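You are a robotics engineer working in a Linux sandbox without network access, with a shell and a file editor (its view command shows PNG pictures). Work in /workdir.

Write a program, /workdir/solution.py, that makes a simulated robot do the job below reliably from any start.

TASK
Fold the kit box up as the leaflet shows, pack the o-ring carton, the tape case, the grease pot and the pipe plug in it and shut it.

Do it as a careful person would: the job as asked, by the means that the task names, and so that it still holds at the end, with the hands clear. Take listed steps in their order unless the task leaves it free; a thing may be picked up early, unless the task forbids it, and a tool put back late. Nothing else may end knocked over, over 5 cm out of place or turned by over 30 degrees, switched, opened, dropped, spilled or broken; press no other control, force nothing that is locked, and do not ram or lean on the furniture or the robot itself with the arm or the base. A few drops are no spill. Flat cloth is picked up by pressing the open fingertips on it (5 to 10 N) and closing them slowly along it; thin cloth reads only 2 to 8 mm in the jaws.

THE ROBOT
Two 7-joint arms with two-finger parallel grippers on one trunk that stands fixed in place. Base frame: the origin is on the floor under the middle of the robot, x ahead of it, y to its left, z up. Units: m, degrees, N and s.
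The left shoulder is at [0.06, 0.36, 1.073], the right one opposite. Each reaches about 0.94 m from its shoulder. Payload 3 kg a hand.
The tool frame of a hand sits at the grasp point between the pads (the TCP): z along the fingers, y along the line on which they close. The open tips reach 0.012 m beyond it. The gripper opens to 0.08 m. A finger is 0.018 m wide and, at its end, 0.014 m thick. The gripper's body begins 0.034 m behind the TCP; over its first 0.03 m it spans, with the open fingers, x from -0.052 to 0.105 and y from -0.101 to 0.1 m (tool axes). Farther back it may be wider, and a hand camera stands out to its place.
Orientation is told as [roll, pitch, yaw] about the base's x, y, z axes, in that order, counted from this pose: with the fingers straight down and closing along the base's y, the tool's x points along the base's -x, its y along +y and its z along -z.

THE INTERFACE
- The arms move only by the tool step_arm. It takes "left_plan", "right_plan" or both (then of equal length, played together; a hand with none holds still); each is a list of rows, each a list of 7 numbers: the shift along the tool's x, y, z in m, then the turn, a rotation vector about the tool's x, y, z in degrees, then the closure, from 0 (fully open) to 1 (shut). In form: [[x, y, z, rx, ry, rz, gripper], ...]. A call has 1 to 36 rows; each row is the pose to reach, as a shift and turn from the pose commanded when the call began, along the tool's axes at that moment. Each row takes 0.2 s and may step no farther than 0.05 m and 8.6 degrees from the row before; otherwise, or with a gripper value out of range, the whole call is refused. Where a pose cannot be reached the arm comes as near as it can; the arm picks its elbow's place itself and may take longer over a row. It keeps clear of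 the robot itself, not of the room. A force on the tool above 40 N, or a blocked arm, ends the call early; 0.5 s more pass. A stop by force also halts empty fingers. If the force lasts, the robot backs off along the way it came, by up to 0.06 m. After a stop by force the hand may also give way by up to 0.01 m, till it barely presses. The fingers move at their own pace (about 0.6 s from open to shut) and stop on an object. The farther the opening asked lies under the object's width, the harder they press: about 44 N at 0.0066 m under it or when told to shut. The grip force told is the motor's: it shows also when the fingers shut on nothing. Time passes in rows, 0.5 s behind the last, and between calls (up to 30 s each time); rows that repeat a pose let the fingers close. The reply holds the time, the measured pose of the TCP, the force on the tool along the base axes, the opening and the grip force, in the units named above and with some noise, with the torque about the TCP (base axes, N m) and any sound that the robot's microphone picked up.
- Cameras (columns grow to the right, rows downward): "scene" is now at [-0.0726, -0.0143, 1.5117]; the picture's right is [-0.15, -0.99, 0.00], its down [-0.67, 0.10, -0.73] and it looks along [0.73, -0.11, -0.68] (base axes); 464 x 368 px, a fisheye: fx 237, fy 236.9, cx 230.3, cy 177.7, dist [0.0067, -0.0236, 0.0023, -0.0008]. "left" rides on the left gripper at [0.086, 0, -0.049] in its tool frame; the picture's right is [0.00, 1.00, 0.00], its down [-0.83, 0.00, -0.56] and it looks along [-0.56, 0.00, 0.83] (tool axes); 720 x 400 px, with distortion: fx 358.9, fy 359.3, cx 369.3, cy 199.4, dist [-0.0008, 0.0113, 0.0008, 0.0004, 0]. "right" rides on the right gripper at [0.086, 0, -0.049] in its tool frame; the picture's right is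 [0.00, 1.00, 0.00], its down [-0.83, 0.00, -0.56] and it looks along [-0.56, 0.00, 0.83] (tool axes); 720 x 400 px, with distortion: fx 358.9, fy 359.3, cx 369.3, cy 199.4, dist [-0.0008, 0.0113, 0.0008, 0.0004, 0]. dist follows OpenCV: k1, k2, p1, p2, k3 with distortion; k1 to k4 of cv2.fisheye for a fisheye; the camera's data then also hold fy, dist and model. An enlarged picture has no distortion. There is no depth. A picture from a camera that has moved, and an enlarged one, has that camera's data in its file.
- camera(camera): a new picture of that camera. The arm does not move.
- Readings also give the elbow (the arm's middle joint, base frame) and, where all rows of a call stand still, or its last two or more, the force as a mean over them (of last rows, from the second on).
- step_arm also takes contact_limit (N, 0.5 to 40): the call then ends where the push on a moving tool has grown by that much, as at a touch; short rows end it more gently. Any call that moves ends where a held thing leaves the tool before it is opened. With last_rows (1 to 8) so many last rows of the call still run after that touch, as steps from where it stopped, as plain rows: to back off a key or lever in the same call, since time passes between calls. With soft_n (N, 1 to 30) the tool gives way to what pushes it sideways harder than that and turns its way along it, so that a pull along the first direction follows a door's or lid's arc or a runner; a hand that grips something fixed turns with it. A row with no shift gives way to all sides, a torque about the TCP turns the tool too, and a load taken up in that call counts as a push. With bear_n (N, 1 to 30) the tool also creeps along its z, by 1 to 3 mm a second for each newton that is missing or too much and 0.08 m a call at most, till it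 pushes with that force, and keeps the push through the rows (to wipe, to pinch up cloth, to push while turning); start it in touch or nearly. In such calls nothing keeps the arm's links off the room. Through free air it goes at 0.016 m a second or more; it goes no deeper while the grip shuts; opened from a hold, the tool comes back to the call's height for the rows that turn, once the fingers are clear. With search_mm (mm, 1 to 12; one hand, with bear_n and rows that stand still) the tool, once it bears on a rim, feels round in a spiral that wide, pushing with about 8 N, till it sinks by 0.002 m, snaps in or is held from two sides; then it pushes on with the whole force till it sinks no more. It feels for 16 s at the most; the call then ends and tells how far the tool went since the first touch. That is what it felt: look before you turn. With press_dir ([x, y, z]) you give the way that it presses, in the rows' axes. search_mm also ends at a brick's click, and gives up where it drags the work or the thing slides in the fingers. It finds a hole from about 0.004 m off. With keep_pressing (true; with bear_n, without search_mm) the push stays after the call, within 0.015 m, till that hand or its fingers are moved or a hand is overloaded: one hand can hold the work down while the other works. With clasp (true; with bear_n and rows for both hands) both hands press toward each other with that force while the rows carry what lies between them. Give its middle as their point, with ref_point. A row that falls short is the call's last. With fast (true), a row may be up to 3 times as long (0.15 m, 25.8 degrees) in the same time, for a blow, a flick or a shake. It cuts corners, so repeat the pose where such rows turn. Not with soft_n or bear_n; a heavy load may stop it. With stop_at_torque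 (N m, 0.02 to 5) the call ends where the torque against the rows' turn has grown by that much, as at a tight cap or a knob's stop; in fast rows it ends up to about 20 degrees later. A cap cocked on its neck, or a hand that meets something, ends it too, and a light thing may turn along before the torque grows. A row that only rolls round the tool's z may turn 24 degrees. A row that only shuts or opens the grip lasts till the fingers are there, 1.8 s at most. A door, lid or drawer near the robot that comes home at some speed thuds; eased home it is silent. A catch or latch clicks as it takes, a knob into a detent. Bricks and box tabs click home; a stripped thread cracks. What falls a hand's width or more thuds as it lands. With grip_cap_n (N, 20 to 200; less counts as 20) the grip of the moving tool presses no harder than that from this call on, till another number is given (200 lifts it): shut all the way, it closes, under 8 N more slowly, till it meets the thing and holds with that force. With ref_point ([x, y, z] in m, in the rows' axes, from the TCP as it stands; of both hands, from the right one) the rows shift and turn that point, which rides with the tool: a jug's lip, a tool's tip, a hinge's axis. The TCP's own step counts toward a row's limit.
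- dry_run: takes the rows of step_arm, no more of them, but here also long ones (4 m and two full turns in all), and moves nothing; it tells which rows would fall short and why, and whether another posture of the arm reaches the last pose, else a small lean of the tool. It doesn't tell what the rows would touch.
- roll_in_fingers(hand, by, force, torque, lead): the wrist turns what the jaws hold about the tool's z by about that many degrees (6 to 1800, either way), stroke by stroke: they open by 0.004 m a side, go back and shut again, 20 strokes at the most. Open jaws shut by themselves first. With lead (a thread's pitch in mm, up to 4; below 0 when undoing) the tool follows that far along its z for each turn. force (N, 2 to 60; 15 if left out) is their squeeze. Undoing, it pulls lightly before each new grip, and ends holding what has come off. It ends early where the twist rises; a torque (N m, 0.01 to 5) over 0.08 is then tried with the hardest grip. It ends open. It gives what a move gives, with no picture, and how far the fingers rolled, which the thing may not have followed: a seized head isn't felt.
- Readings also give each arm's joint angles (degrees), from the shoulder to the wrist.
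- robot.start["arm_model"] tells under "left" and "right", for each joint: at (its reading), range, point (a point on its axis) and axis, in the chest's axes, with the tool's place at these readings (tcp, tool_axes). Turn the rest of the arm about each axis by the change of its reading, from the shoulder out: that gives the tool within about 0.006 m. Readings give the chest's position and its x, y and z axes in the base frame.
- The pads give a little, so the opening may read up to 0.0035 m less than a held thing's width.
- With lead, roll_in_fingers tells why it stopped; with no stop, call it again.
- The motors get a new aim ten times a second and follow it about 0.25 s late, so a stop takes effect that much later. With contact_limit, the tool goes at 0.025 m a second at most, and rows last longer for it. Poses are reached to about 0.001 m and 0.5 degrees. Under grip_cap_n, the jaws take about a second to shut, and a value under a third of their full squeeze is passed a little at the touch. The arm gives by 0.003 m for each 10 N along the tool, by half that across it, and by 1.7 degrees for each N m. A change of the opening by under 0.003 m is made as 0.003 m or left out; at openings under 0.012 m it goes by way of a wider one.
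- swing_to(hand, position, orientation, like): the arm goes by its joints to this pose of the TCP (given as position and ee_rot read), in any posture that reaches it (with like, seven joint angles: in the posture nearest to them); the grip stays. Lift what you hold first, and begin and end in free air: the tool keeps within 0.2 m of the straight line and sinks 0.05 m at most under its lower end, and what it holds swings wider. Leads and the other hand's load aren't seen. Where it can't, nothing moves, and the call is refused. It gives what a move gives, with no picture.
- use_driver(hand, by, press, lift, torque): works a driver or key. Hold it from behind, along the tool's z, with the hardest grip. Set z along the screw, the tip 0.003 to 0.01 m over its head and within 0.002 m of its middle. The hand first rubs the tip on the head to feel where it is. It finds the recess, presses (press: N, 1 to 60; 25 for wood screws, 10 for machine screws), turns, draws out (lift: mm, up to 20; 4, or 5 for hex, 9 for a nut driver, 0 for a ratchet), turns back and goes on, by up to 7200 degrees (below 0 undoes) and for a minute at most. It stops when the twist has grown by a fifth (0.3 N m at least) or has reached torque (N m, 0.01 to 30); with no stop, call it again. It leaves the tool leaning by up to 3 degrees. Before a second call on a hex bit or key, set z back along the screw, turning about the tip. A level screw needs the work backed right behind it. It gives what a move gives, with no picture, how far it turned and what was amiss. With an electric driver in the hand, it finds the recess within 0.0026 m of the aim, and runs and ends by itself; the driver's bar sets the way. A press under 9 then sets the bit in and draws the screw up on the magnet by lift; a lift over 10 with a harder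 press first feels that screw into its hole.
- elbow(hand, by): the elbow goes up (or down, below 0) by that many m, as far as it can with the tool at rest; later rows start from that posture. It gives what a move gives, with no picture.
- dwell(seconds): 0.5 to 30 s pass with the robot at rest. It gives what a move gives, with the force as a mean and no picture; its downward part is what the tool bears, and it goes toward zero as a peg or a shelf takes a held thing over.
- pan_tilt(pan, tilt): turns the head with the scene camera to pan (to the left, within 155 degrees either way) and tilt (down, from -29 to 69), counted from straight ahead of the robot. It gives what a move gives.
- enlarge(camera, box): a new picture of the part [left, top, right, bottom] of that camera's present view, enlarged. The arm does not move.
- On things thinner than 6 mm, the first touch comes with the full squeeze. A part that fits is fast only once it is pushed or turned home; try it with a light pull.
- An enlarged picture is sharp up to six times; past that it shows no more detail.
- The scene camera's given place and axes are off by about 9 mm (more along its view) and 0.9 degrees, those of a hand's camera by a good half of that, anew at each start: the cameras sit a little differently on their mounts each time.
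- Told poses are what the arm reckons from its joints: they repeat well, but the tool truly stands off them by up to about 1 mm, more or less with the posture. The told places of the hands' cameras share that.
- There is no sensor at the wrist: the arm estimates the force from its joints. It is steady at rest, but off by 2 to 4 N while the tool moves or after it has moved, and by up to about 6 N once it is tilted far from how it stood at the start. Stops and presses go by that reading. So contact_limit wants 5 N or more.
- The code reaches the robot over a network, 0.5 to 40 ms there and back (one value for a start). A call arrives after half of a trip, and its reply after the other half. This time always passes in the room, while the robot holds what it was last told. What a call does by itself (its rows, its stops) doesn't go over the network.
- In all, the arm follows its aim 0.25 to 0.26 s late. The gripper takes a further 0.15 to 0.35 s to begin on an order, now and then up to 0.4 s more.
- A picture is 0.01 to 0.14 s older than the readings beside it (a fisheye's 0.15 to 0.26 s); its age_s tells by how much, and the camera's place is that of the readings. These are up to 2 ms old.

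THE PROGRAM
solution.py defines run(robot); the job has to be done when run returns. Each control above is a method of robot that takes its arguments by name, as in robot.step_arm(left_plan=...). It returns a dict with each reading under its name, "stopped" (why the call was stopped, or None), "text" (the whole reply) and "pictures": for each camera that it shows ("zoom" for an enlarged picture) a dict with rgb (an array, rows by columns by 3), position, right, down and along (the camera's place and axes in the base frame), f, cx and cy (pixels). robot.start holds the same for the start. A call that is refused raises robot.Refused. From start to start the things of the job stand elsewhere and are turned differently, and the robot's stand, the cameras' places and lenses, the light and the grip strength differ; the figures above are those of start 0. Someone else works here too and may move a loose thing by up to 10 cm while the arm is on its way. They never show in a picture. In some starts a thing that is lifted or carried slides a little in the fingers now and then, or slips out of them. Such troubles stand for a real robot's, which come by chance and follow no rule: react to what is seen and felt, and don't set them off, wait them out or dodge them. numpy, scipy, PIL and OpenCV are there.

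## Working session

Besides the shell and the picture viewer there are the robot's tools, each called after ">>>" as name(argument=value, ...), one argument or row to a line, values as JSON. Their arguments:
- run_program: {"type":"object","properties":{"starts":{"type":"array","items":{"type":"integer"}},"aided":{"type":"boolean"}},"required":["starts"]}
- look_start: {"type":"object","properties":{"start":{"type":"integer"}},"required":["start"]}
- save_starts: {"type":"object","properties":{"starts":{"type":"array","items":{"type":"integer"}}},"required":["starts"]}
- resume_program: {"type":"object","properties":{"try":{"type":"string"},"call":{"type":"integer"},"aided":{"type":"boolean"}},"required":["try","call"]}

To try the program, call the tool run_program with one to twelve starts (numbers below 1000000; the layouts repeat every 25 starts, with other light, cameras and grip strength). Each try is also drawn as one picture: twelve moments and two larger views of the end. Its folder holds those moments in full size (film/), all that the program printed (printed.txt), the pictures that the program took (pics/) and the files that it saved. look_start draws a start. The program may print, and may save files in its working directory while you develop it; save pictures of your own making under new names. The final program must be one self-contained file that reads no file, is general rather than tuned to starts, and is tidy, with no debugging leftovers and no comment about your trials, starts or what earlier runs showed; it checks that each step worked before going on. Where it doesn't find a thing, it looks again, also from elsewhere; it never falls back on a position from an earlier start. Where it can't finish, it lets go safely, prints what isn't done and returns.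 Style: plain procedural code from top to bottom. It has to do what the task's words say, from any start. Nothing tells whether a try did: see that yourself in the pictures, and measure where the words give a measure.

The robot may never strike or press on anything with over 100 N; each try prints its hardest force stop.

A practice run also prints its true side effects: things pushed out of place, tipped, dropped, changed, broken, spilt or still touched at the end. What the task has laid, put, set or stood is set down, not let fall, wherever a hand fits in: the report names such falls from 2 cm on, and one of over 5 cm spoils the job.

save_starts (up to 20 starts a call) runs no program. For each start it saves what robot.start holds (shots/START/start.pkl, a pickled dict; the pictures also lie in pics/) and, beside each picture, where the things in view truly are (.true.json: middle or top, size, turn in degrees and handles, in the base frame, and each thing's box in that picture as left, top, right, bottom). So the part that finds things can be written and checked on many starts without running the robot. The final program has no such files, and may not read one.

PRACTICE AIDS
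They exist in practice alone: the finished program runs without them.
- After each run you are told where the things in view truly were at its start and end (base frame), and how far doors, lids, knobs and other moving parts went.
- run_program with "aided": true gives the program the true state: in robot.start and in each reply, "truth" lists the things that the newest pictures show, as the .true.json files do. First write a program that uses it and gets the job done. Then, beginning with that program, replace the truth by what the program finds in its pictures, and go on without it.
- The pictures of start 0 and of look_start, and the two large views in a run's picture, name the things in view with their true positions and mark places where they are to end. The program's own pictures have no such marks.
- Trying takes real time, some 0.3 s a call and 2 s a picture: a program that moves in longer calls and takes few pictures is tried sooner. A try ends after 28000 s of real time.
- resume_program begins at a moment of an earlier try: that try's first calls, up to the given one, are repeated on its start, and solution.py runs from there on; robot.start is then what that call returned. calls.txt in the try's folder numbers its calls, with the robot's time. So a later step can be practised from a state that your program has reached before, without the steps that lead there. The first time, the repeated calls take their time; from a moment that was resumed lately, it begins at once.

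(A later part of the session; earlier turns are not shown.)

```bash
cd /workdir && cat src/b_see.py
```

```text
# ---------------------------------------------------------------- the shape of the box

def both_sides(half):
    return half + [(u, -v) for u, v in half[::-1]]


def blank():
    """The flat blank: each panel's parent, a point of its crease, the way away from the crease, and its outline."""
    panels = {
        "floor": (None, (-76.5, 0), (1, 0), both_sides([(-76.5, 86.5), (76.5, 86.5)])),
        "front wall": ("floor", (76.5, 0), (1, 0), both_sides([(76.5, 88), (124.9, 88)])),
        "wall top": ("front wall", (124.9, 0), (1, 0), both_sides([(124.9, 84), (131.6, 84)])),
        "inner wall": ("wall top", (131.6, 0), (1, 0), both_sides([(131.6, 83.8), (177.2, 81.3)])),
        "back wall": ("floor", (-76.5, 0), (-1, 0), both_sides([(-124.5, 86.5), (-76.5, 86.5)])),
        "lid": ("back wall", (-124.5, 0), (-1, 0), both_sides([(-267.5, 82.6), (-124.5, 82.6)])),
        "flap": ("lid", (-267.5, 0), (-1, 0), both_sides([(-307, 66.2), (-267.5, 77.5)])),
    }
    for side, sign in (("right", 1), ("left", -1)):
        for name, parent, crease, out, outline in (
            ("side", "floor", (0, 86.5), (0, 1), [(-73.2, 86.5), (-73.2, 134.3), (73.2, 134.3), (73.2, 86.5)]),
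            ("front ear", side + " side", (73.2, 0), (1, 0),
             [(73.2, 89.5), (73.2, 132.5), (113.3, 132.5), (133, 122.8), (133, 89.5)]),
            ("back ear", side + " side", (-73.2, 0), (-1, 0),
             [(-128.2, 89.5), (-128.2, 122.4), (-108, 132.5), (-73.2, 132.5), (-73.2, 89.5)]),
            ("wing", "lid", (0, 82), (0, 1),
             [(-260.6, 82), (-244.7, 122), (-174, 122), (-158, 113.7), (-144, 104.2), (-133.6, 93.6), (-130, 82)]),
            ("tab", "inner wall", (177.2, 0), (1, 0), [(177.2, 29), (177.2, 64.5), (180.2, 63.5), (180.2, 30)]),
        ):
            mirror = np.array([1, sign])
            panels[f"{side} {name}"] = (parent, mirror * crease, mirror * out, (mirror * outline)[::sign])
    return panels


def within(outline, points):
    corners = np.array(outline, float)
    along = np.roll(corners, -1, 0) - corners
    off = points[:, None, :2] - corners
    return (along[:, 0] * off[..., 1] - along[:, 1] * off[..., 0] <= 0).all(1)


def rim_points():
    """Points along the rims of all panels and of the floor's slots: their panel's number, place and outward
    direction, and for those on a crease the number of the panel that turns about it (else -1)."""
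    outlines = [panel[3] for panel in PANELS.values()]
    slots = [[(68, v), (72.3, v), (72.3, v + 37), (68, v + 37)] for v in (29, -66)]
    rows = []
    for k, outline in [*enumerate(outlines), *[(0, slot) for slot in slots]]:
        corners = np.array(outline, float)
        for a, b in zip(corners, np.roll(corners, -1, 0)):
            length = np.linalg.norm(b - a)
            count = int(length / 4) if length > 8 else 0
            rows += [[k, *a + (b - a) * (i + 0.5) / count, 0, *turned((b - a) / length, 90), 0] for i in range(count)]
    rows = np.array(rows)
    owner, place, outward = rows[:, 0].astype(int), rows[:, 1:4], rows[:, 4:]
    joints = [np.where(within(outline, place + 0.2 * outward) & (owner != k), np.maximum(owner, k), -1)
              for k, outline in enumerate(outlines)]
    return owner, place, outward, np.max(joints, 0)


PANELS = blank()
OWNER, EDGE, OUTWARD, JOINT = rim_points()


def spin(axis, a):
    x, y, z = axis
    cross = np.array([[0, -z, y], [z, 0, -x], [-y, x, 0]])
    return np.eye(3) + sin(a) * cross + (1 - cos(a)) * cross @ cross


def placed(frame, angles):
    """Turn and shift of each panel, from the flat blank's middle plane to the room."""
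    places = {None: (spin((0, 0, 1), frame[2]), np.array([frame[0], frame[1], TABLE + 1.5]))}
    for name, (parent, crease, out, _) in PANELS.items():
        turn, origin = places[parent]
        own = turn @ spin((out[1], -out[0], 0), angles.get(name, 0))
        places[name] = (own, origin + (turn - own)[:, :2] @ crease)
    return np.array([places[n][0] for n in PANELS]), np.array([places[n][1] for n in PANELS])


def apart(frame, other):
    """How far the blank's ends move between two of its places."""
    return max(np.linalg.norm(frame[:2] + turned((u, 0), frame[2]) - other[:2] - turned((u, 0), other[2]))
               for u in (-267, 130))


# ---------------------------------------------------------------- pictures

def camera_place(picture):
    """Place and axes of a picture's camera, corrected for the way it sits on its mount."""
    mount = S["mount"][picture["camera"]]
    axes = np.array([picture["right"], picture["down"], picture["along"]]).T
    skew = Rotation.from_rotvec(mount[3:], degrees=True).as_matrix()
    return picture["position"] * 1000 + axes @ mount[:3], axes @ skew


def project(picture, points):
    """Pixels of points in the room; those out of sight come to lie far outside."""
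    origin, axes = camera_place(picture)
    x, y, z = np.moveaxis((points - origin) @ axes, -1, 0)
    k = picture.get("dist", np.zeros(5))
    if picture.get("model") == "fisheye":
        r = np.hypot(x, y) + 1e-9
        a = np.arctan2(r, z)
        scale = a * np.polyval([*k[::-1], 1], a * a) / r
        x, y = x * scale, y * scale
    else:
        x, y = x / np.maximum(z, 1e-3), y / np.maximum(z, 1e-3)
        r = np.minimum(x * x + y * y, 3)
        scale = np.polyval([k[4], k[1], k[0], 1], r) + 2 * (k[2] * y + k[3] * x) * (r < 3)
        x, y = x * scale + k[3] * r, y * scale + k[2] * r
    return np.stack([picture["f"] * x + picture["cx"], picture.get("fy", picture["f"]) * y + picture["cy"]], -1)


def on_level(picture, pixel, height):
    """The point at this height over the table that a pixel of a hand's camera shows."""
    origin, axes = camera_place(picture)
    ray = axes @ [(pixel[0] - picture["cx"]) / picture["f"], (pixel[1] - picture["cy"]) / picture["f"], 1]
    return (origin + ray * (TABLE + height - origin[2]) / min(ray[2], -1e-3))[:2]


def sample(image, pixels):
    """Values of a one-channel image at these pixels, nan outside it."""
    return map_coordinates(image, [pixels[..., 1], pixels[..., 0]], order=1, cval=np.nan)


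def top_view(picture, layer, xs, ys, height):
    """One of a picture's layers as seen from above, on a level plane at this height over the table."""
    x, y = np.meshgrid(xs, ys, indexing="ij")
    return sample(picture[layer], project(picture, np.dstack([x, y, np.full(x.shape, TABLE + height)])))


def develop(picture):
    """Add layers to a picture: its true colours, their brightness and brownness, where they are the card's, and where
    they are lost in glare."""
    white = S["white"][picture["camera"]]
    rgb = cv2.GaussianBlur(picture["rgb"].astype(np.float32), (0, 0), 0.8)
    glare = (rgb.max(-1) > 245) & (rgb.min(-1) > 205)
    rgb = np.minimum(rgb / white, 250 / white.max())
    r, g, b = np.moveaxis(rgb, -1, 0)
    tint = np.log((r + 2) / (b + 2))
    hue_fits = (tint < 0.85) & (abs(np.log((r + 2) / (g + 2)) - 0.4 * tint) < 0.1)
    card = np.clip((tint - 0.17) / 0.15, 0, 1) * hue_fits
    picture.update(colour=rgb, light=np.log(g + 10), brown=r - b, card=card, glare=glare)
    return picture


def balance(pictures):
    """Take each camera's colour cast from the palest things that it shows in these pictures."""
    for camera in {p["camera"] for p in pictures}:
        pixels = np.concatenate([p["rgb"][::4, ::4].reshape(-1, 3) for p in pictures if p["camera"] == camera])
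        pixels = pixels[pixels.max(1) < 250].astype(float)
        white = np.median(pixels[pixels.min(1) >= np.percentile(pixels.min(1), 90)], 0)
        S["white"][camera] = white / white[1]
    return [develop(p) for p in pictures]


def photo(camera):
    return develop(dict(call("camera", camera=camera)["pictures"][camera], camera=camera))


# ---------------------------------------------------------------- finding the box

def edge_points(picture, frame, angles, chosen):
    """The chosen rim points in the room, on the face that the camera sees, their outward and their face's directions."""
    turns, origins = placed(frame, angles)
    turn = turns[OWNER[chosen]]
    points = np.einsum("nij,nj->ni", turn, EDGE[chosen]) + origins[OWNER[chosen]]
    outward, face = np.einsum("nij,nj->ni", turn, OUTWARD[chosen]), turn[:, :, 2]
    facing = np.sign(np.sum((camera_place(picture)[0] - points) * face, 1))
    facing *= 1 - 1.5 * np.maximum(outward[:, 2], 0) * (JOINT[chosen] < 0)
    return points + 1.5 * facing[:, None] * face, outward, face


def edges_in_view(picture, frame, angles, chosen, outline):
    """Those of the chosen rim points that no panel hides (with outline: and that have no card behind them),
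    with their pixels, their normals in the picture and the pixels to a mm."""
    points, outward, face = edge_points(picture, frame, angles, chosen)
    eye = camera_place(picture)[0]
    pixels = project(picture, points)
    along = project(picture, points + np.cross(face, outward)) - pixels
    normals = turned(along, 90) / np.maximum(np.linalg.norm(along, axis=1, keepdims=True), 1e-9)
    across = np.sum((project(picture, points + outward) - pixels) * normals, 1)
    scale = picture["f"] / np.linalg.norm(points - eye, axis=1)
    size = np.array(picture["rgb"].shape[1::-1])
    seen = (abs(across) > 0.15 * scale) & (pixels > 3).all(1) & (pixels < size - 4).all(1)
    beyond = points + outward * (2 * scale / np.maximum(abs(across), 0.15 * scale))[:, None]
    for k, (turn, origin, panel) in enumerate(zip(*placed(frame, angles), PANELS.values())):
        start = (eye - origin) @ turn
        for ends, anywhere in ((points - outward, False), (beyond, True))[:1 + outline]:
            ends = (ends - origin) @ turn
            through = start + (ends - start) * (start[2] / (start[2] - ends[:, 2:] + 1e-9))
            seen &= ~((anywhere | (start[2] * ends[:, 2] < 0)) & (OWNER[chosen] != k) & within(panel[3], through))
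    return chosen[seen], pixels[seen], (normals * np.sign(across)[:, None])[seen], scale[seen]


def edge_drop(picture, pixels, normals, offsets):
    """How fully (0 to 1) and how steeply the card's colour ends at these offsets (px) from edge points."""
    places = pixels[:, None] + offsets[..., None] * normals[:, None]
    deep, inner, near, outer = (sample(picture["brown"], places + step * normals[:, None]) for step in (-4.5, -3, -1.2, 1.2))
    on_card = sample(picture["card"], places - 3 * normals[:, None]) > 0.5
    return np.nan_to_num((near - outer) / (np.fmax.reduce([deep, inner, near]) + 3) * on_card), np.nan_to_num(near - outer)


def match_edges(picture, frame, angles, reach):
    """The rim points that the picture shows within reach (mm) of where they should be: their numbers, pixels,
    normals and scales, and how many were looked for."""
    chosen, pixels, normals, scale = edges_in_view(picture, frame, angles, np.arange(len(EDGE)), True)
    offsets = np.linspace(-1, 1, 41) * (reach * scale[:, None] + 1)
    drop, slope = edge_drop(picture, pixels, normals, offsets)
    peak = (drop[:, 1:-1] > 0.25) & (slope[:, 1:-1] >= slope[:, :-2]) & (slope[:, 1:-1] >= slope[:, 2:])
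    best = np.argmax(peak * drop[:, 1:-1] * (1 - 0.5 * abs(np.linspace(-1, 1, 39))), 1) + 1
    rows = np.arange(len(chosen))
    a, b, c = (slope[rows, best + i] for i in (-1, 0, 1))
    offset = offsets[rows, best] + (offsets[:, 1] - offsets[:, 0]) * (a - c) / np.minimum(2 * (a - 2 * b + c), -1e-6)
    found = peak.any(1)
    return chosen[found], (pixels + offset[:, None] * normals)[found], normals[found], scale[found], len(chosen)


def misfit(pictures, matches, frame, angles):
    """How far (mm) the matched edges lie from the model's."""
    return np.concatenate([
        np.sum((project(p, edge_points(p, frame, angles, chosen)[0]) - pixels) * normals, 1) / scale
        for p, (chosen, pixels, normals, scale, _) in zip(pictures, matches)])


def support(pictures, frame, angles):
    """The share of the box's outline that the pictures show where it should be."""
    matches = [match_edges(p, frame, angles, 2) for p in pictures]
    return np.sum(abs(misfit(pictures, matches, frame, angles)) < 1.2) / (sum(m[4] for m in matches) + 10)


def unpack(x, angles, loose, mounts):
    """Split the numbers of a fit into the box's place, its angles and the cameras' mounts."""
    S["mount"].update(zip(mounts, x[3 + len(loose):].reshape(-1, 6)))
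    return x[:3], {**angles, **dict(zip(loose, x[3:]))}


def fit_box(pictures, frame, angles, mounts=(), reaches=(8, 5, 3, 2, 2)):
    """Fit the box's place, with some play in its folds, and the named cameras' mounts to the edges in the pictures.
    Gives the place and its support."""
    loose = [name for name in angles if abs(angles[name]) > 4]
    model = (angles, loose, mounts)
    prior = np.r_[frame, [angles[name] for name in loose], np.zeros(6 * len(mounts))]
    doubt = np.r_[10, 10, 4, [2 if name in ("front wall", "wall top", "inner wall") else 6 for name in loose],
                  [3, 3, 6, 0.4, 0.4, 0.4] * len(mounts)]
    x = prior
    for reach in reaches:
        matches = [match_edges(p, *unpack(x, *model), reach) for p in pictures]
        error = misfit(pictures, matches, *unpack(x, *model))
        slopes = np.array([misfit(pictures, matches, *unpack(x + 0.01 * axis, *model)) - error
                           for axis in np.eye(len(x))]).T / 0.01
        step = np.zeros(len(x))
        for _ in range(6):
            weight = 0.3 / (1 + ((error + slopes @ step) / (reach / 4)) ** 2)
            normal = slopes.T @ (weight[:, None] * slopes) + np.diag(doubt ** -2.0)
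            step = -np.linalg.solve(normal, slopes.T @ (weight * error) + (x - prior) / doubt ** 2)
        x = x + step
    return x[:3], support(pictures, *unpack(x, *model))


def edge_contrast(picture, pixels, normals):
    """How clearly (0 to 1) the picture shows an edge with card inside it at these points."""
    steps = []
    for way in (normals, turned(normals, 90)):
        values = sample(picture["light"], pixels[:, None] + np.arange(-3, 3.1)[:, None] * way[:, None])
        steps.append(np.nan_to_num(abs(values[:, 2:] - values[:, :-2]).max(1)))
    shade = np.clip((steps[0] - steps[1] / 2) / 0.15, 0, 1) * (sample(picture["card"], pixels - 4 * normals) > 0.5)
    drop = np.clip(edge_drop(picture, pixels, normals, np.array([[-1.5, 0, 1.5]]))[0].max(1) / 0.4, 0, 1)
    return np.maximum(shade, drop)


def scan_angle(pictures, frame, angles, name, low, high):
    """The angle at which a panel's edges, with those of the panels beyond it, show best, and how well.
    Where two angles look much alike, the one near the expected angle is taken."""
    names, moving = list(PANELS), [name]
    for other in names:
        if PANELS[other][0] in moving and "ear" not in other:
            moving.append(other)
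    folded = [k for k, other in enumerate(names) if other != name and angles.get(other, 0) > 45]
    chosen = np.flatnonzero(np.isin(OWNER, [names.index(n) for n in moving]) & np.isin(JOINT, [-1] + folded))
    tried, scores = np.arange(low, high + 1, 2), []
    for a in tried:
        views = [edges_in_view(p, frame, {**angles, name: a}, chosen, False) for p in pictures]
        scores.append(sum(np.sum(edge_contrast(p, *view[1:3]) - 0.3) for p, view in zip(pictures, views)))
    best = np.argmax(scores * np.where(abs(tried - angles.get(name, 0)) < 16, 1.25, 1))
    return int(tried[best]), scores[best] / len(chosen)


def search_box(pictures, angles, middle, radius, turns):
    """The place near middle where the box's shape best covers what is card in the pictures, and how well."""
    cell, margin = 6, 60
    n = int(radius / cell)
    steps = np.arange(-n - margin, n + margin + 1) * cell
    maps = [sum(np.nan_to_num(2 * top_view(p, "card", middle[0] + steps, middle[1] + steps, 2 + 16 * level) - 1)
                for p in pictures) for level in range(9)]
    turn, origin = placed((0, 0, 0), angles)
    best = (None, -np.inf)
    for a in turns:
        score = np.zeros((2 * n + 1, 2 * n + 1))
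        for offset, weight in ((-8, 1.3), (8, -1)):
            points = (np.einsum("nij,nj->ni", turn[OWNER], EDGE + offset * OUTWARD) + origin[OWNER])[::2]
            levels = np.clip(np.round((points[:, 2] - TABLE) / 16), 0, 8).astype(int)
            for level, (i, j) in zip(levels, np.round(turned(points[:, :2], a) / cell).astype(int) + margin):
                score += weight * maps[level][i:i + 2 * n + 1, j:j + 2 * n + 1] / len(points)
        i, j = np.unravel_index(np.argmax(score), score.shape)
        if score[i, j] > best[1]:
            best = (np.array([middle[0] + (i - n) * cell, middle[1] + (j - n) * cell, a]), score[i, j])
    return best


def search_nearby(pictures, angles):
    return search_box(pictures, angles, S["frame"][:2], 132, S["frame"][2] + np.arange(-32, 33, 4))[0]


def judge(pictures, guess):
    """From a guess of the box's place: its place, the support of that, and its angles with the watched ones measured."""
    angles = dict(S["angles"])
    frame, share = fit_box(pictures, guess, angles)
    for name, low, high in S["watched"]:
        angle, score = scan_angle(pictures, frame, angles, name, low, high)
        if score > (0.15 if angles.get("lid", 0) > 80 else 0.2):
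            angles[name] = angle
    if S["watched"]:
        frame, share = fit_box(pictures, frame, angles)
    return frame, share, angles


def look(hands=HANDS, otherwise=None):
    """Find the box anew with the hands' cameras and measure the watched folds; tells how far it has moved.
    With otherwise its outline has to match well, or the folds are taken to have sprung back to those angles."""
    pictures = [photo(hand) for hand in hands]
    frame, share, angles = judge(pictures, S["frame"])
    guess = search_nearby(pictures, angles)
    if apart(guess, frame) > 12:
        other = judge(pictures, guess)
        if other[1] > share + 0.15:
            frame, share, angles = other
    if otherwise and share < 0.52:
        S["angles"].update(otherwise)
        raise Trouble("the box does not have the shape it should")
    need(share > 0.35, "the box is not seen where it was")
    moved = apart(frame, S["frame"])
    S["frame"], S["angles"] = frame, angles
    return moved


def corner_at(pictures, middle, a):
    """For a table that is turned by a: how clearly a corner shows behind middle and to its right, and where.
    A stretch of edge that should be in view and is not counts against it."""
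    along, across = np.arange(-560, 500, 3.0), np.arange(-330, 330, 3.0)
    flat = turned(np.stack(np.meshgrid(along, across, indexing="ij"), -1), a) + middle
    steps = np.zeros((2, len(along), len(across)))
    for p in pictures:
        pixels = project(p, np.dstack([flat, np.full(flat.shape[:2], TABLE)]))
        pale, card = sample(p["pale"], pixels), sample(p["card"], pixels)
        for axis in (0, 1):
            inner, outer = np.roll(pale, -1, axis), np.roll(pale, 1, axis)
            edge = np.clip((inner - outer - 0.05) / 0.25, 0, 1) * (inner > -0.4)
            bare = np.maximum(np.roll(card, 2, axis), np.roll(card, -2, axis)) < 0.8
            steps[axis] += np.nan_to_num((edge - 0.2) * bare)
    near = np.maximum(np.cumsum(steps[0, :, ::-1], 1)[:, ::-1], 0)
    side = np.maximum(np.cumsum(steps[1, ::-1], 0)[::-1], 0)
    score = cv2.GaussianBlur(np.sqrt(near * side) + (near + side) / 4, (3, 3), 0)
    score = score[2:np.searchsorted(along, -200), 2:np.searchsorted(across, -50)]
    i, j = np.unravel_index(np.argmax(score), score.shape)
    return score[i, j], *middle + turned((along[i + 2], across[j + 2]), a), a


def find_corner(pictures, frame):
    """The table's corner behind the blank, with the direction of the edge that runs along it, and how clear it is."""
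    for p in pictures:
        r, g, b = np.moveaxis(p["colour"] + 5, -1, 0)
        p["pale"] = np.log(g / np.percentile(np.min(p["colour"], -1), 97)) - 2 * abs(np.log(r / b))
    rough = max(corner_at(pictures, frame[:2], a) for a in frame[2] + np.arange(-42, 43, 2))
    score, *corner = max(corner_at(pictures, frame[:2], a) for a in rough[3] + np.arange(-1.5, 1.6, 0.5))
    return np.array(corner), score


# ---------------------------------------------------------------- finding the things

# Length, width and height of each thing, and its place in the box.
THINGS = {"o-ring carton": (56, 38, 22, (23, 27)), "tape case": (52, 52, 20, (-27, -28)),
          "grease pot": (36, 36, 22, (-38, 37)), "pipe plug": (32, 32, 23, (34, -39))}


def find_tray(picture):
    """The middle of the greenest patch of the table within the arms' reach."""
    r, g, b = np.moveaxis(np.log(picture["colour"] + 3), -1, 0)
    picture["green"] = 1.0 * ((g - r > 0.25) & (g - b > 0.1))
    xs, ys = np.arange(300, 1100, 5.0), np.arange(-800, 400, 5.0)
    green = cv2.blur(np.nan_to_num(top_view(picture, "green", xs, ys, 5)), (31, 31))
    i, j = np.unravel_index(np.argmax(green), green.shape)
    return np.array([xs[i], ys[j]]) if green[i, j] > 0.1 else None


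def colour_masks(picture, name):
    """Where a picture has a thing's colour, by a looser and a stricter measure, and with glare counted in."""
    r, g, b = np.moveaxis(np.log(picture["colour"] + 3), -1, 0)
    if name == "pipe plug":
        grey = (abs(r - g) < 0.17) & (abs(b - g) < 0.2) & (r - b < 0.2)
        return [grey & (g < np.percentile(g, 97) - darker) for darker in (0.55, 1.1)] + [grey]
    if name == "grease pot":
        masks = [(r > g - 0.08) & (g - b - 1.5 * abs(r - g) > yellow) for yellow in (0.17, 0.5)]
    elif name == "tape case":
        masks = [(r - g > pink) & (b - g > (r - g) / 2 - 0.15) for pink in (0.05, 0.17)]
    else:
        masks = [(b - r > blue) & (b - g > 0.4 * blue) for blue in (0.2, 0.45)]
    return masks + [masks[0] | picture["glare"]]


def blobs(picture, name):
    """Convex outlines of the patches of a thing's colour that lie wholly in the picture, and not down by the fingers."""
    rows, columns = picture["rgb"].shape[:2]
    found = []
    for mask in colour_masks(picture, name):
        mask = cv2.morphologyEx(mask.astype(np.uint8), cv2.MORPH_OPEN, np.ones((3, 3)))
        mask = cv2.morphologyEx(mask, cv2.MORPH_CLOSE, np.ones((5, 5)))
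        for contour in cv2.findContours(mask, cv2.RETR_LIST, cv2.CHAIN_APPROX_SIMPLE)[0]:
            left, top, across, down = cv2.boundingRect(contour)
            blob = cv2.convexHull(contour).astype(np.float32)
            area = cv2.contourArea(blob)
            filled = -cv2.contourArea(contour, True) > 0.5 * area
            in_view = min(left, top, columns - left - across, rows - top - down) >= 2 and top + down / 2 < 0.82 * rows
            if area > 200 and filled and in_view:
                found.append(blob)
    return found


def thing_size(name, roll):
    """Length, width and height of a thing that lies rolled about its length."""
    length, width, height, _ = THINGS[name]
    return (length, height, width) if roll == 90 else (length, width, height)


def thing_shape(name, roll, turn, view):
    """Points that span the coloured part of a thing, as far as it shows from the direction view."""
    length, width, height, _ = THINGS[name]
    ring = np.array([turned((width / 2, 0), a) for a in range(0, 360, 15)])
    if length > width:
        ring = np.array([(1, 1), (1, -1), (-1, -1), (-1, 1)]) * (length / 2, width / 2)
    layers = {"grease pot": [(1, 14.5), (1, height)], "pipe plug": [(1, 0), (1, 12), (0.65, height)]}
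    points = np.concatenate([np.c_[ring * size, np.full(len(ring), w - height / 2)]
                             for size, w in layers.get(name, [(1, 0), (1, height)])])
    axes = spin((0, 0, 1), turn) @ spin((1, 0, 0), roll)
    middle, view = axes @ points.mean(0), view @ axes / np.linalg.norm(view)
    if name == "grease pot" and view[2] < 0:
        points = points[points[:, :2] @ view[:2] >= 0]
    return points @ axes.T + (-middle[0], -middle[1], TABLE + 3.5 + thing_size(name, roll)[2] / 2)


def middle_of(contour):
    moments = cv2.moments(contour)
    return np.array([moments["m10"], moments["m01"]]) / max(moments["m00"], 1e-9)


def find_thing(picture, name, near, radius, tumbled):
    """The best match for a thing within radius of near: how well its outline fits (0 to 1), its place, turn and roll."""
    ways = [(turn, 0) for turn in range(0, 180 if name == "o-ring carton" else 1, 2)]
    if tumbled:
        ways += [(0, 180)] + [(turn, 90) for turn in range(0, 360, 6) if thing_size(name, 90)[2] < 40]
    best = (0, None, 0, 0)
    for blob in blobs(picture, name):
        seen = on_level(picture, middle_of(blob), 16)
        if np.linalg.norm(seen - near) > radius:
            continue
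        for turn, roll in ways:
            shape = thing_shape(name, roll, turn, camera_place(picture)[0] - (*seen, TABLE + 16))
            place = seen.copy()
            for _ in range(3):
                outline = cv2.convexHull(project(picture, shape + (*place, 0)).astype(np.float32))
                place += seen - on_level(picture, middle_of(outline), 16)
            shared = cv2.intersectConvexConvex(blob, outline)[0]
            fit = shared / (cv2.contourArea(blob) + cv2.contourArea(outline) - shared) - 0.04 * (roll > 0)
            if fit > best[0]:
                best = (fit, place, turn, roll)
    return best
```

```bash
cd /workdir && sed -n 1,440p src/c_job.py
```

```text
# ---------------------------------------------------------------- getting the blank into place

def angle(name):
    return S["angles"].get(name, 0)


def home():
    """Where the box is worked on: along the table's edge, with the panels that are still to be raised on the table."""
    x, y, a = S["corner"]
    return np.append(turned((390 if angle("inner wall") > 45 else 330, 100), a) + (x, y), a)


def find_blank():
    """Find the blank and the tray roughly, turning the head if need be."""
    for pan in (None, -10, -35, 20):
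        if pan is not None:
            call("pan_tilt", pan=pan, tilt=42)
        pictures = balance([photo(camera) for camera in ("scene", *HANDS)])
        S["frame"], score = search_box(pictures, {}, (550, 0), 300, range(-180, 180, 4))
        S["tray"] = find_tray(pictures[0])
        if score > 0.5 and S["tray"] is not None:
            return
    need(score > 0.5, "the blank was not found")


def bearing(place):
    """The direction from a place on the table to the right shoulder."""
    return np.degrees(np.arctan2(*(RIGHT_SHOULDER[:2] - place)[::-1])) % 360


def viewing_pose(place):
    """Where the right hand's camera has a wide view of the table round a place."""
    yaw = bearing(place) - 25
    back = turned((1, 0), yaw)
    far = np.linalg.norm(place - RIGHT_SHOULDER[:2])
    place = place + turned((max(far - 850, 0), 0), bearing(place))
    return to_frame(pose(place + 30 * back, 190, yaw, np.interp(far, [620, 740], [0, 28]) * back))


def before_box(distance, v=0):
    return S["frame"][:2] + turned((distance, v), S["frame"][2])


def survey():
    """Look at the blank from four sides and at the table beyond it. That tells the blank's place, how the hands'
    cameras sit and where the table ends."""
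    to("left", pose((-200, 0), 200, -90), 45)
    to("right", pose((80, 0), 200, 90), 45)
    go()
    pictures = [photo(hand) for hand in HANDS]
    to("left", pose((-200, 0), 100, 0), 45)
    to("right", viewing_pose(before_box(250, -40)), 45)
    go()
    beyond = photo("right")
    to("right", pose((40, 0), 100, 180), 45)
    go()
    pictures += [photo(hand) for hand in HANDS]
    balance(pictures + [beyond])
    guess = search_nearby(pictures[2:], {})
    S["frame"] = fit_box(pictures, guess, {}, HANDS, (14, 10, 6, 4, 3, 2, 2))[0]
    if min(support([p], S["frame"], {}) for p in pictures) < 0.4:
        S["mount"].update({hand: np.zeros(6) for hand in HANDS})
        S["frame"] = guess
        raise Trouble("the views of the blank do not agree")
    corner, score = find_corner(pictures + [beyond], S["frame"])
    S["corner"] = corner if score > 25 else np.append(before_box(-330, -100), S["frame"][2])


def drag():
    """Slide the box to its working place under open fingertips: on the lid and, while the blank is flat, on the floor."""
    fingers = [("left", -200, 0)]
    if angle("right side") < 20:
        fingers.append(("right", 40, 180))
    for _ in range(6):
        goal = home()
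        way, turn = turned(goal[:2] - S["frame"][:2], -S["frame"][2]), goal[2] - S["frame"][2]
        if np.hypot(*way) < 7 and abs(turn) < 2.5:
            return
        for hand, u, yaw in fingers:
            press(hand, pose((u, 0), 0, yaw), 9)
        sync()
        far = max(np.hypot(*turned((u, 0), turn) + way - (u, 0)) for u in (-200, 40))
        for hand, u, yaw in fingers:
            for part in np.linspace(0, 1.12, int(far / 8) + 3):
                to(hand, pose(turned((u, 0), turn * part) + way * part, -0.5, yaw + turn * part))
            stay(hand)
            shift(hand, w=12, step=6)
            shift(hand, w=100)
        go()
        S["frame"] = S["frame"] + 0.9 * (goal - S["frame"])
        look()
    need(apart(S["frame"], home()) < 35, "the box does not slide")


def slide_home():
    """Plan to take the box to its working place with the right hand, which pinches a wall."""
    grip = at("right")
    S["frame"] = home()
    to("right", grip, 15)
    stay("right")


def approach(left, right):
    """Hover over these goals and look, till the box stays where it is. Hands that work close together turn first."""
    between = np.linalg.norm(left[:2] - right[:2])
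    if between < 200:
        away = np.pad((left - right)[:2] * 35 / between, (0, 5))
        over("left", left + away)
        over("right", right - away)
        sync()
    for _ in range(4):
        over("left", left)
        over("right", right)
        go()
        moved = look()
        need(angle("back wall") > 10 or apart(S["frame"], home()) < 45, "the box is out of place")
        if moved < 8:
            return
    raise Trouble("the box keeps moving")


# ---------------------------------------------------------------- side walls, wings and flap

def job(holder, hold, crease, out, length, pry_yaw, bite=7.5, yaw=90, lean=8, last=170):
    """How a flat panel is raised: one hand holds the card down, the other works at the panel's edge."""
    return SimpleNamespace(holder=holder, hold=hold, hand=HANDS[holder == "left"], crease=np.array(crease),
                           out=np.array(out), length=length, pry_yaw=pry_yaw, bite=bite, yaw=yaw, lean=lean, last=last)


FOLDS = {
    "right side": job("right", pose((26, -42), 0, 90, (0, -10), 60), (-26, 86.5), (0, 1), 47.8, 0, lean=22),
    "left side": job("left", pose((-26, 40), 0, -90, (0, 20), 60), (32, -86.5), (0, -1), 47.8, 180, bite=9),
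    "right wing": job("right", pose((-175, -50), 0, 90, (0, -10), 50), (-230, 82), (0, 1), 40, 0, yaw=-90, lean=15, last=174),
    "left wing": job("left", pose((-228, 45), 0, -90, (0, 18), 40), (-183, -82), (0, -1), 40, 180, last=174),
    "flap": job("right", pose((-148, -54), 0, 90, (0, -5), 80), (-267.5, 40), (-1, 0), 40, -90, bite=10),
}


def pry_pose(fold, x, w):
    """The open hand with the lower corner of its outer pad at x, w from the crease."""
    return pose(fold.crease + fold.out * (x - 40), w + 1.6, fold.pry_yaw, fold.out * 2.3)


def ramp_pose(fold, a, back=0):
    """The narrow side of the shut fingers behind a panel that stands at the angle a."""
    depth = np.interp(a, [40, 90], [9, 12])
    along = max(a, 90 - fold.lean)
    x = fold.length * cos(a) + 1.5 * sin(a) - depth * cos(along)
    w = 1.5 + fold.length * sin(a) - 1.5 * cos(a) - depth * sin(along)
    if a < 90:
        w = max(w, 1 + 18 * sin(fold.lean))
    return pose(fold.crease + fold.out * (x + 9 * cos(fold.lean) + back), w - 9 * sin(fold.lean), fold.yaw,
                fold.out * fold.lean, 0)


def hover(fold):
    goals = {fold.holder: fold.hold, fold.hand: pry_pose(fold, fold.length + 6, 0)}
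    approach(goals["left"], goals["right"])


def hold_down(fold, newton):
    press(fold.holder, fold.hold, 19)
    stay(fold.holder, 2)
    go()
    force = S["reply"][fold.holder + "_contact_force"][2]
    need(force > 6, "the holding hand feels no card")
    shift(fold.holder, w=at(fold.holder)[2] - np.clip((newton - force) / 2.5, 0, 5), step=2)


def pry(fold):
    """Plan to raise a flat panel's edge off the table with the outer pad, in two strokes."""
    hand, length, bite = fold.hand, fold.length, fold.bite + 0.7 * S["attempt"]
    for x, w, step in ((length + 6, 10, 35), (length + 6, -0.7, 4), (length - bite, -0.4, 4)):
        to(hand, pry_pose(fold, x, w), step)
    stay(hand)
    for a in np.linspace(5, 26, 5):
        to(hand, pry_pose(fold, (length - bite) * cos(a), 0.7 + (length - bite) * sin(a)), 6)
    stay(hand)
    for x, w, step in ((length - 2, 9, 7), (length + 6, 4, 7), (length + 6, -0.2, 6), (length - bite + 1.5, 0.1, 4)):
        to(hand, pry_pose(fold, x, w), step)
    stay(hand)
    for a in np.linspace(12, 62, 8):
        squeeze = np.interp(a, [25, 55], [bite - 1.5, 1])
        to(hand, pry_pose(fold, length * cos(a) - squeeze, length * (sin(a) - sin(6)) - np.interp(a, [30, 60], [0, 3])), 8)
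    stay(hand, 2)


def fold_over(fold):
    """Plan to fold a raised panel far past upright and to keep it there a while, so that it springs back to upright."""
    hand = fold.hand
    over(hand, ramp_pose(fold, 22, 10), 60)
    to(hand, ramp_pose(fold, 22, 10), 30)
    to(hand, ramp_pose(fold, 22), 7)
    for a in [*np.linspace(31, 130, 12), *np.linspace(130, fold.last, 9)[1:]]:
        to(hand, ramp_pose(fold, a))
    stay(hand, 15)
    for a in np.linspace(fold.last, 95, 5)[1:]:
        to(hand, ramp_pose(fold, a))
    shift(hand, fold.out * 22, w=45, step=15)
    shift(hand, w=85)


def fold_panel(name):
    """Stand a side wall or a wing of the lid upright."""
    fold = FOLDS[name]
    ears = [other for other in PANELS if PANELS[other][0] == name]
    rest, least = (87, 66) if ears else (94, 86)
    S["watched"] = [(name, 0, 120)] + [(ear, -44, 10) for ear in ears]
    hover(fold)
    if angle(name) >= least:
        return
    hold_down(fold, 23)
    if angle(name) < 22:
        pry(fold)
        to(fold.hand, pry_pose(fold, fold.length * cos(40), fold.length * sin(40) - 8), 10)
        to(fold.hand, pry_pose(fold, fold.length + 6, 14), 10)
    fold_over(fold)
    sync()
    shift(fold.holder, w=85)
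    S["angles"].update({name: rest}, **{ear: -29 for ear in ears})
    go()
    look()
    need(angle(name) >= least, f"the {name} does not stand")


def flap_pose(a):
    """The left hand's outer pad behind the flap when that stands at the angle a."""
    x, w = turned((40, -1.5), a) - turned((np.interp(a, [60, 90], [8, 11]), 0), max(a, 90))
    return pry_pose(FOLDS["flap"], x, w + 1.5)


def fold_flap():
    """Raise the lid's flap to a little short of upright, so that it will bear on the front wall from inside."""
    fold = FOLDS["flap"]
    S["watched"] = [("flap", 0, 120)]
    hover(fold)
    if angle("flap") >= 56:
        return
    hold_down(fold, 27)
    pry(fold)
    S["angles"]["flap"] = 50
    go()
    look(["left"])
    need(angle("flap") > 25, "the flap did not come off the table")
    for a in np.linspace(72, 153, 10):
        to("left", flap_pose(a))
    stay("left", 6)
    for a in np.linspace(153, 72, 5)[1:]:
        to("left", flap_pose(a))
    shift("left", w=85)
    sync()
    shift("right", w=85)
    S["angles"]["flap"] = 78
    go()
    look()
    need(angle("flap") >= 56, "the flap does not stand")


# ---------------------------------------------------------------- ears

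EARS = {"left front ear": (1, -1), "right front ear": (1, 1), "right back ear": (-1, 1), "left back ear": (-1, -1)}


def ear_pose(ear, a, back=0):
    """The right hand's outer finger behind an ear that stands at the angle a."""
    su, sv = EARS[ear]
    along, normal = np.array([su * cos(a), -sv * sin(a)]), np.array([su * sin(a), sv * cos(a)])
    clear = 1.5 + 9 * abs(normal[0]) + 7 * abs(normal[1]) + back
    u, v = (73.2 * su, 86.5 * sv) + np.interp(a, [60, 120], [42, 36]) * along + clear * normal
    return pose((u, v - sv * 25), np.interp(a, [60, 115], [9, 28]), 180, gap=36)


def fold_ears():
    """Sweep each ear in, well past its place, while the left hand holds the lid down."""
    S["watched"] = [("left side", 60, 100), ("right side", 60, 100)] + [(ear, -44, 130) for ear in EARS]
    hold = pose((-235, 0), 0, 0)
    approach(hold, ear_pose("left front ear", -36, 8))
    press("left", hold, 19)
    sync()
    for ear in [ear for ear in EARS if angle(ear) < 66]:
        over("right", ear_pose(ear, -36, 8), 72)
        to("right", ear_pose(ear, -36, 8), 25)
        for a in np.linspace(-36, 170, 14):
            to("right", ear_pose(ear, a), 14)
        stay("right", 6)
        for a in (140, 110, 80):
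            to("right", pose(ear_pose(ear, a, 4), 28, 180, gap=36), 30)
        shift("right", w=72, step=30)
        S["angles"][ear] = 86
    # The ears have pulled the side walls outward: nudge the left one back. The right one is pinched later.
    over("right", pose((20, -90), 0, 180, gap=36), 72)
    shift("right", w=30, step=25)
    shift("right", (0, 22), step=8)
    stay("right", 3)
    shift("right", (0, -16), step=8)
    shift("right", w=72, step=30)
    sync()
    shift("left", w=85)
    to("right", pose((70, 0), 120, 180))
    go()
    call("elbow", hand="right", by=0.3)
    look()
    need(min(angle(ear) for ear in EARS) >= 66, "an ear is not folded in")


# ---------------------------------------------------------------- front wall

HALF_ROLLED = {"front wall": 50, "wall top": 50, "inner wall": 10}


def across_pose(x, w, lean, gap):
    """The right hand across the front wall, with the outer corner of its inner finger at x, w."""
    half = gap / 2 + 14
    return pose((x + half * cos(lean), -45), w - half * sin(lean), 90, (lean, 0), gap)


def raising_pose(a):
    """The shut right hand behind the far end of the front wall's three strips when they stand at the angle a."""
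    lean = np.interp(a, [60, 90], [15, 0])
    x, w = (76.5, 1.5) + turned((103, -1.5), a) - turned((np.interp(a, [20, 50, 90], [16, 14, 11]), 0), max(a, 90 - lean))
    return across_pose(x, w, lean, 0)


def rolling_pose(a, gap):
    """The right hand's inner finger on the inner wall when that is rolled over by a from upright."""
    x, w = (76.5, 1.5) + turned((48, 0), np.interp(a, [40, 70], [91, 87])) + turned((1.5, 46), a)
    return across_pose(x, w, 0, gap)


def pitching_pose(a, gap=0):
    """The left hand on the right side wall when the box is pitched by a about its back crease."""
    x, w = turned((41.5, 24), a)
    return pose((x - 76.5, 86.5), w, 0, (-10 - a, 0), gap)


def raise_front_wall():
    """The left hand pinches a side wall and pitches the box, so that the right one gets under the front wall's end."""
    waiting = across_pose(190, 18, 15, 0)
    around = pitching_pose(0, 44) + (0, 4, 0, 0, 0, 0, 0)
    approach(around, waiting)
    to("left", around, 25)
    to("right", waiting, 25)
    stay("left")
    to("left", pitching_pose(0))
    stay("left", 4)
    to("left", pitching_pose(8), turn=3)
    stay("left")
    go()
    need(opening("left") > 1.5, "the side wall is not in the fingers")
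    to("right", raising_pose(21), 6)
    sync()
    to("left", pitching_pose(0), turn=3)
    for a in (23, 25, 28, *np.linspace(35, 90, 9)):
        to("right", raising_pose(a))
    S["angles"].update({"front wall": 85, "right side": 89, "left front ear": 89, "right front ear": 89})
    go()
    S["angles"] = judge([photo(hand) for hand in HANDS], S["frame"])[2]
    need(angle("front wall") > 60 and opening("left") > 1.5, "the front wall did not come up")


def roll_front_wall():
    """Roll the inner wall over the ears till the right hand's fingers stand on either side of the double wall.
    A wall that has been rolled before stands less upright, and the fingers open wider for it."""
    gap = 60 if angle("wall top") else 36
    to("right", rolling_pose(24, gap))
    stay("right", 3)
    for a in np.linspace(24, 88, 7)[1:]:
        to("right", rolling_pose(a, gap))
    stay("right")
    for a in np.linspace(8, 45, 5):
        x, w = (72, 50) + turned((-25, 1.5), a)
        to("right", across_pose(x - 14, w, 0, gap))
    for narrower in range(gap - 6, 35, -6):
        to("right", across_pose(x - 14, w, 0, narrower))
    shift("right", w=7.5, step=5)
    stay("right")
    S["angles"].update(HALF_ROLLED)
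    go()
    shift("left", gap=44)
    stay("left", 3)
    shift("left", w=90)
    to("left", pose((-150, 70), 100, 0))
    sync()


def seat_tabs():
    """Pinch the double wall shut and bear down on it till both tabs have clicked into the floor."""
    for attempt in range(7):
        to("right", pose((72.7, -45), 9.7, 90, gap=0))
        stay("right", 9)
        go()
        need(opening("right") > 4.5, "the double wall is not in the fingers")
        if opening("right") > 10.5 and attempt < 4:
            shift("right", gap=opening("right") + 5)
            stay("right", 4)
            continue
        stay("right", 2)
        shift("right", w=-6.5, step=2.5)
        stay("right", 7)
        go(grip_cap_n=20)
        shift("right", w=2, step=5)
        shift("right", gap=14)
        stay("right", 4)
        shift("right", w=-5.5, step=2.5)
        stay("right", 2)
        go(grip_cap_n=200)
        if S["clicks"] >= 2:
            return
        depth = measured("right")[2]
        shift("right", w=9.7, step=5)
    need(depth < 6.2, "the tabs do not go into their slots")


def fold_front_wall():
    """Raise the front wall, roll it over and seat it; then slide the box forward, so that the lid lies on the table."""
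    S["watched"] = [("front wall", 0, 100)]
    if angle("inner wall") < 45:
        raise_front_wall()
        roll_front_wall()
        seat_tabs()
        S["angles"].update({"front wall": 90, "wall top": 90, "inner wall": 90})
        shift("right", gap=30)
        stay("right", 3)
        shift("right", w=25, step=15)
        shift("right", gap=0)
        stay("right", 5)
        slide_home()
        shift("right", gap=36)
        stay("right", 3)
        shift("right", w=85)
        go()
    look(["right"], HALF_ROLLED if S["clicks"] < 2 else None)
    need(angle("front wall") > 80, "the front wall sprang open")


# ---------------------------------------------------------------- back wall and lid

def lid_point(wall, total, radius=143):
    """Where a point of the lid's middle plane is when the back wall stands at wall and the lid at total from flat."""
    return np.array([-76.5 - 48 * cos(wall) - radius * cos(total), 1.5 + 48 * sin(wall) + radius * sin(total)])
```

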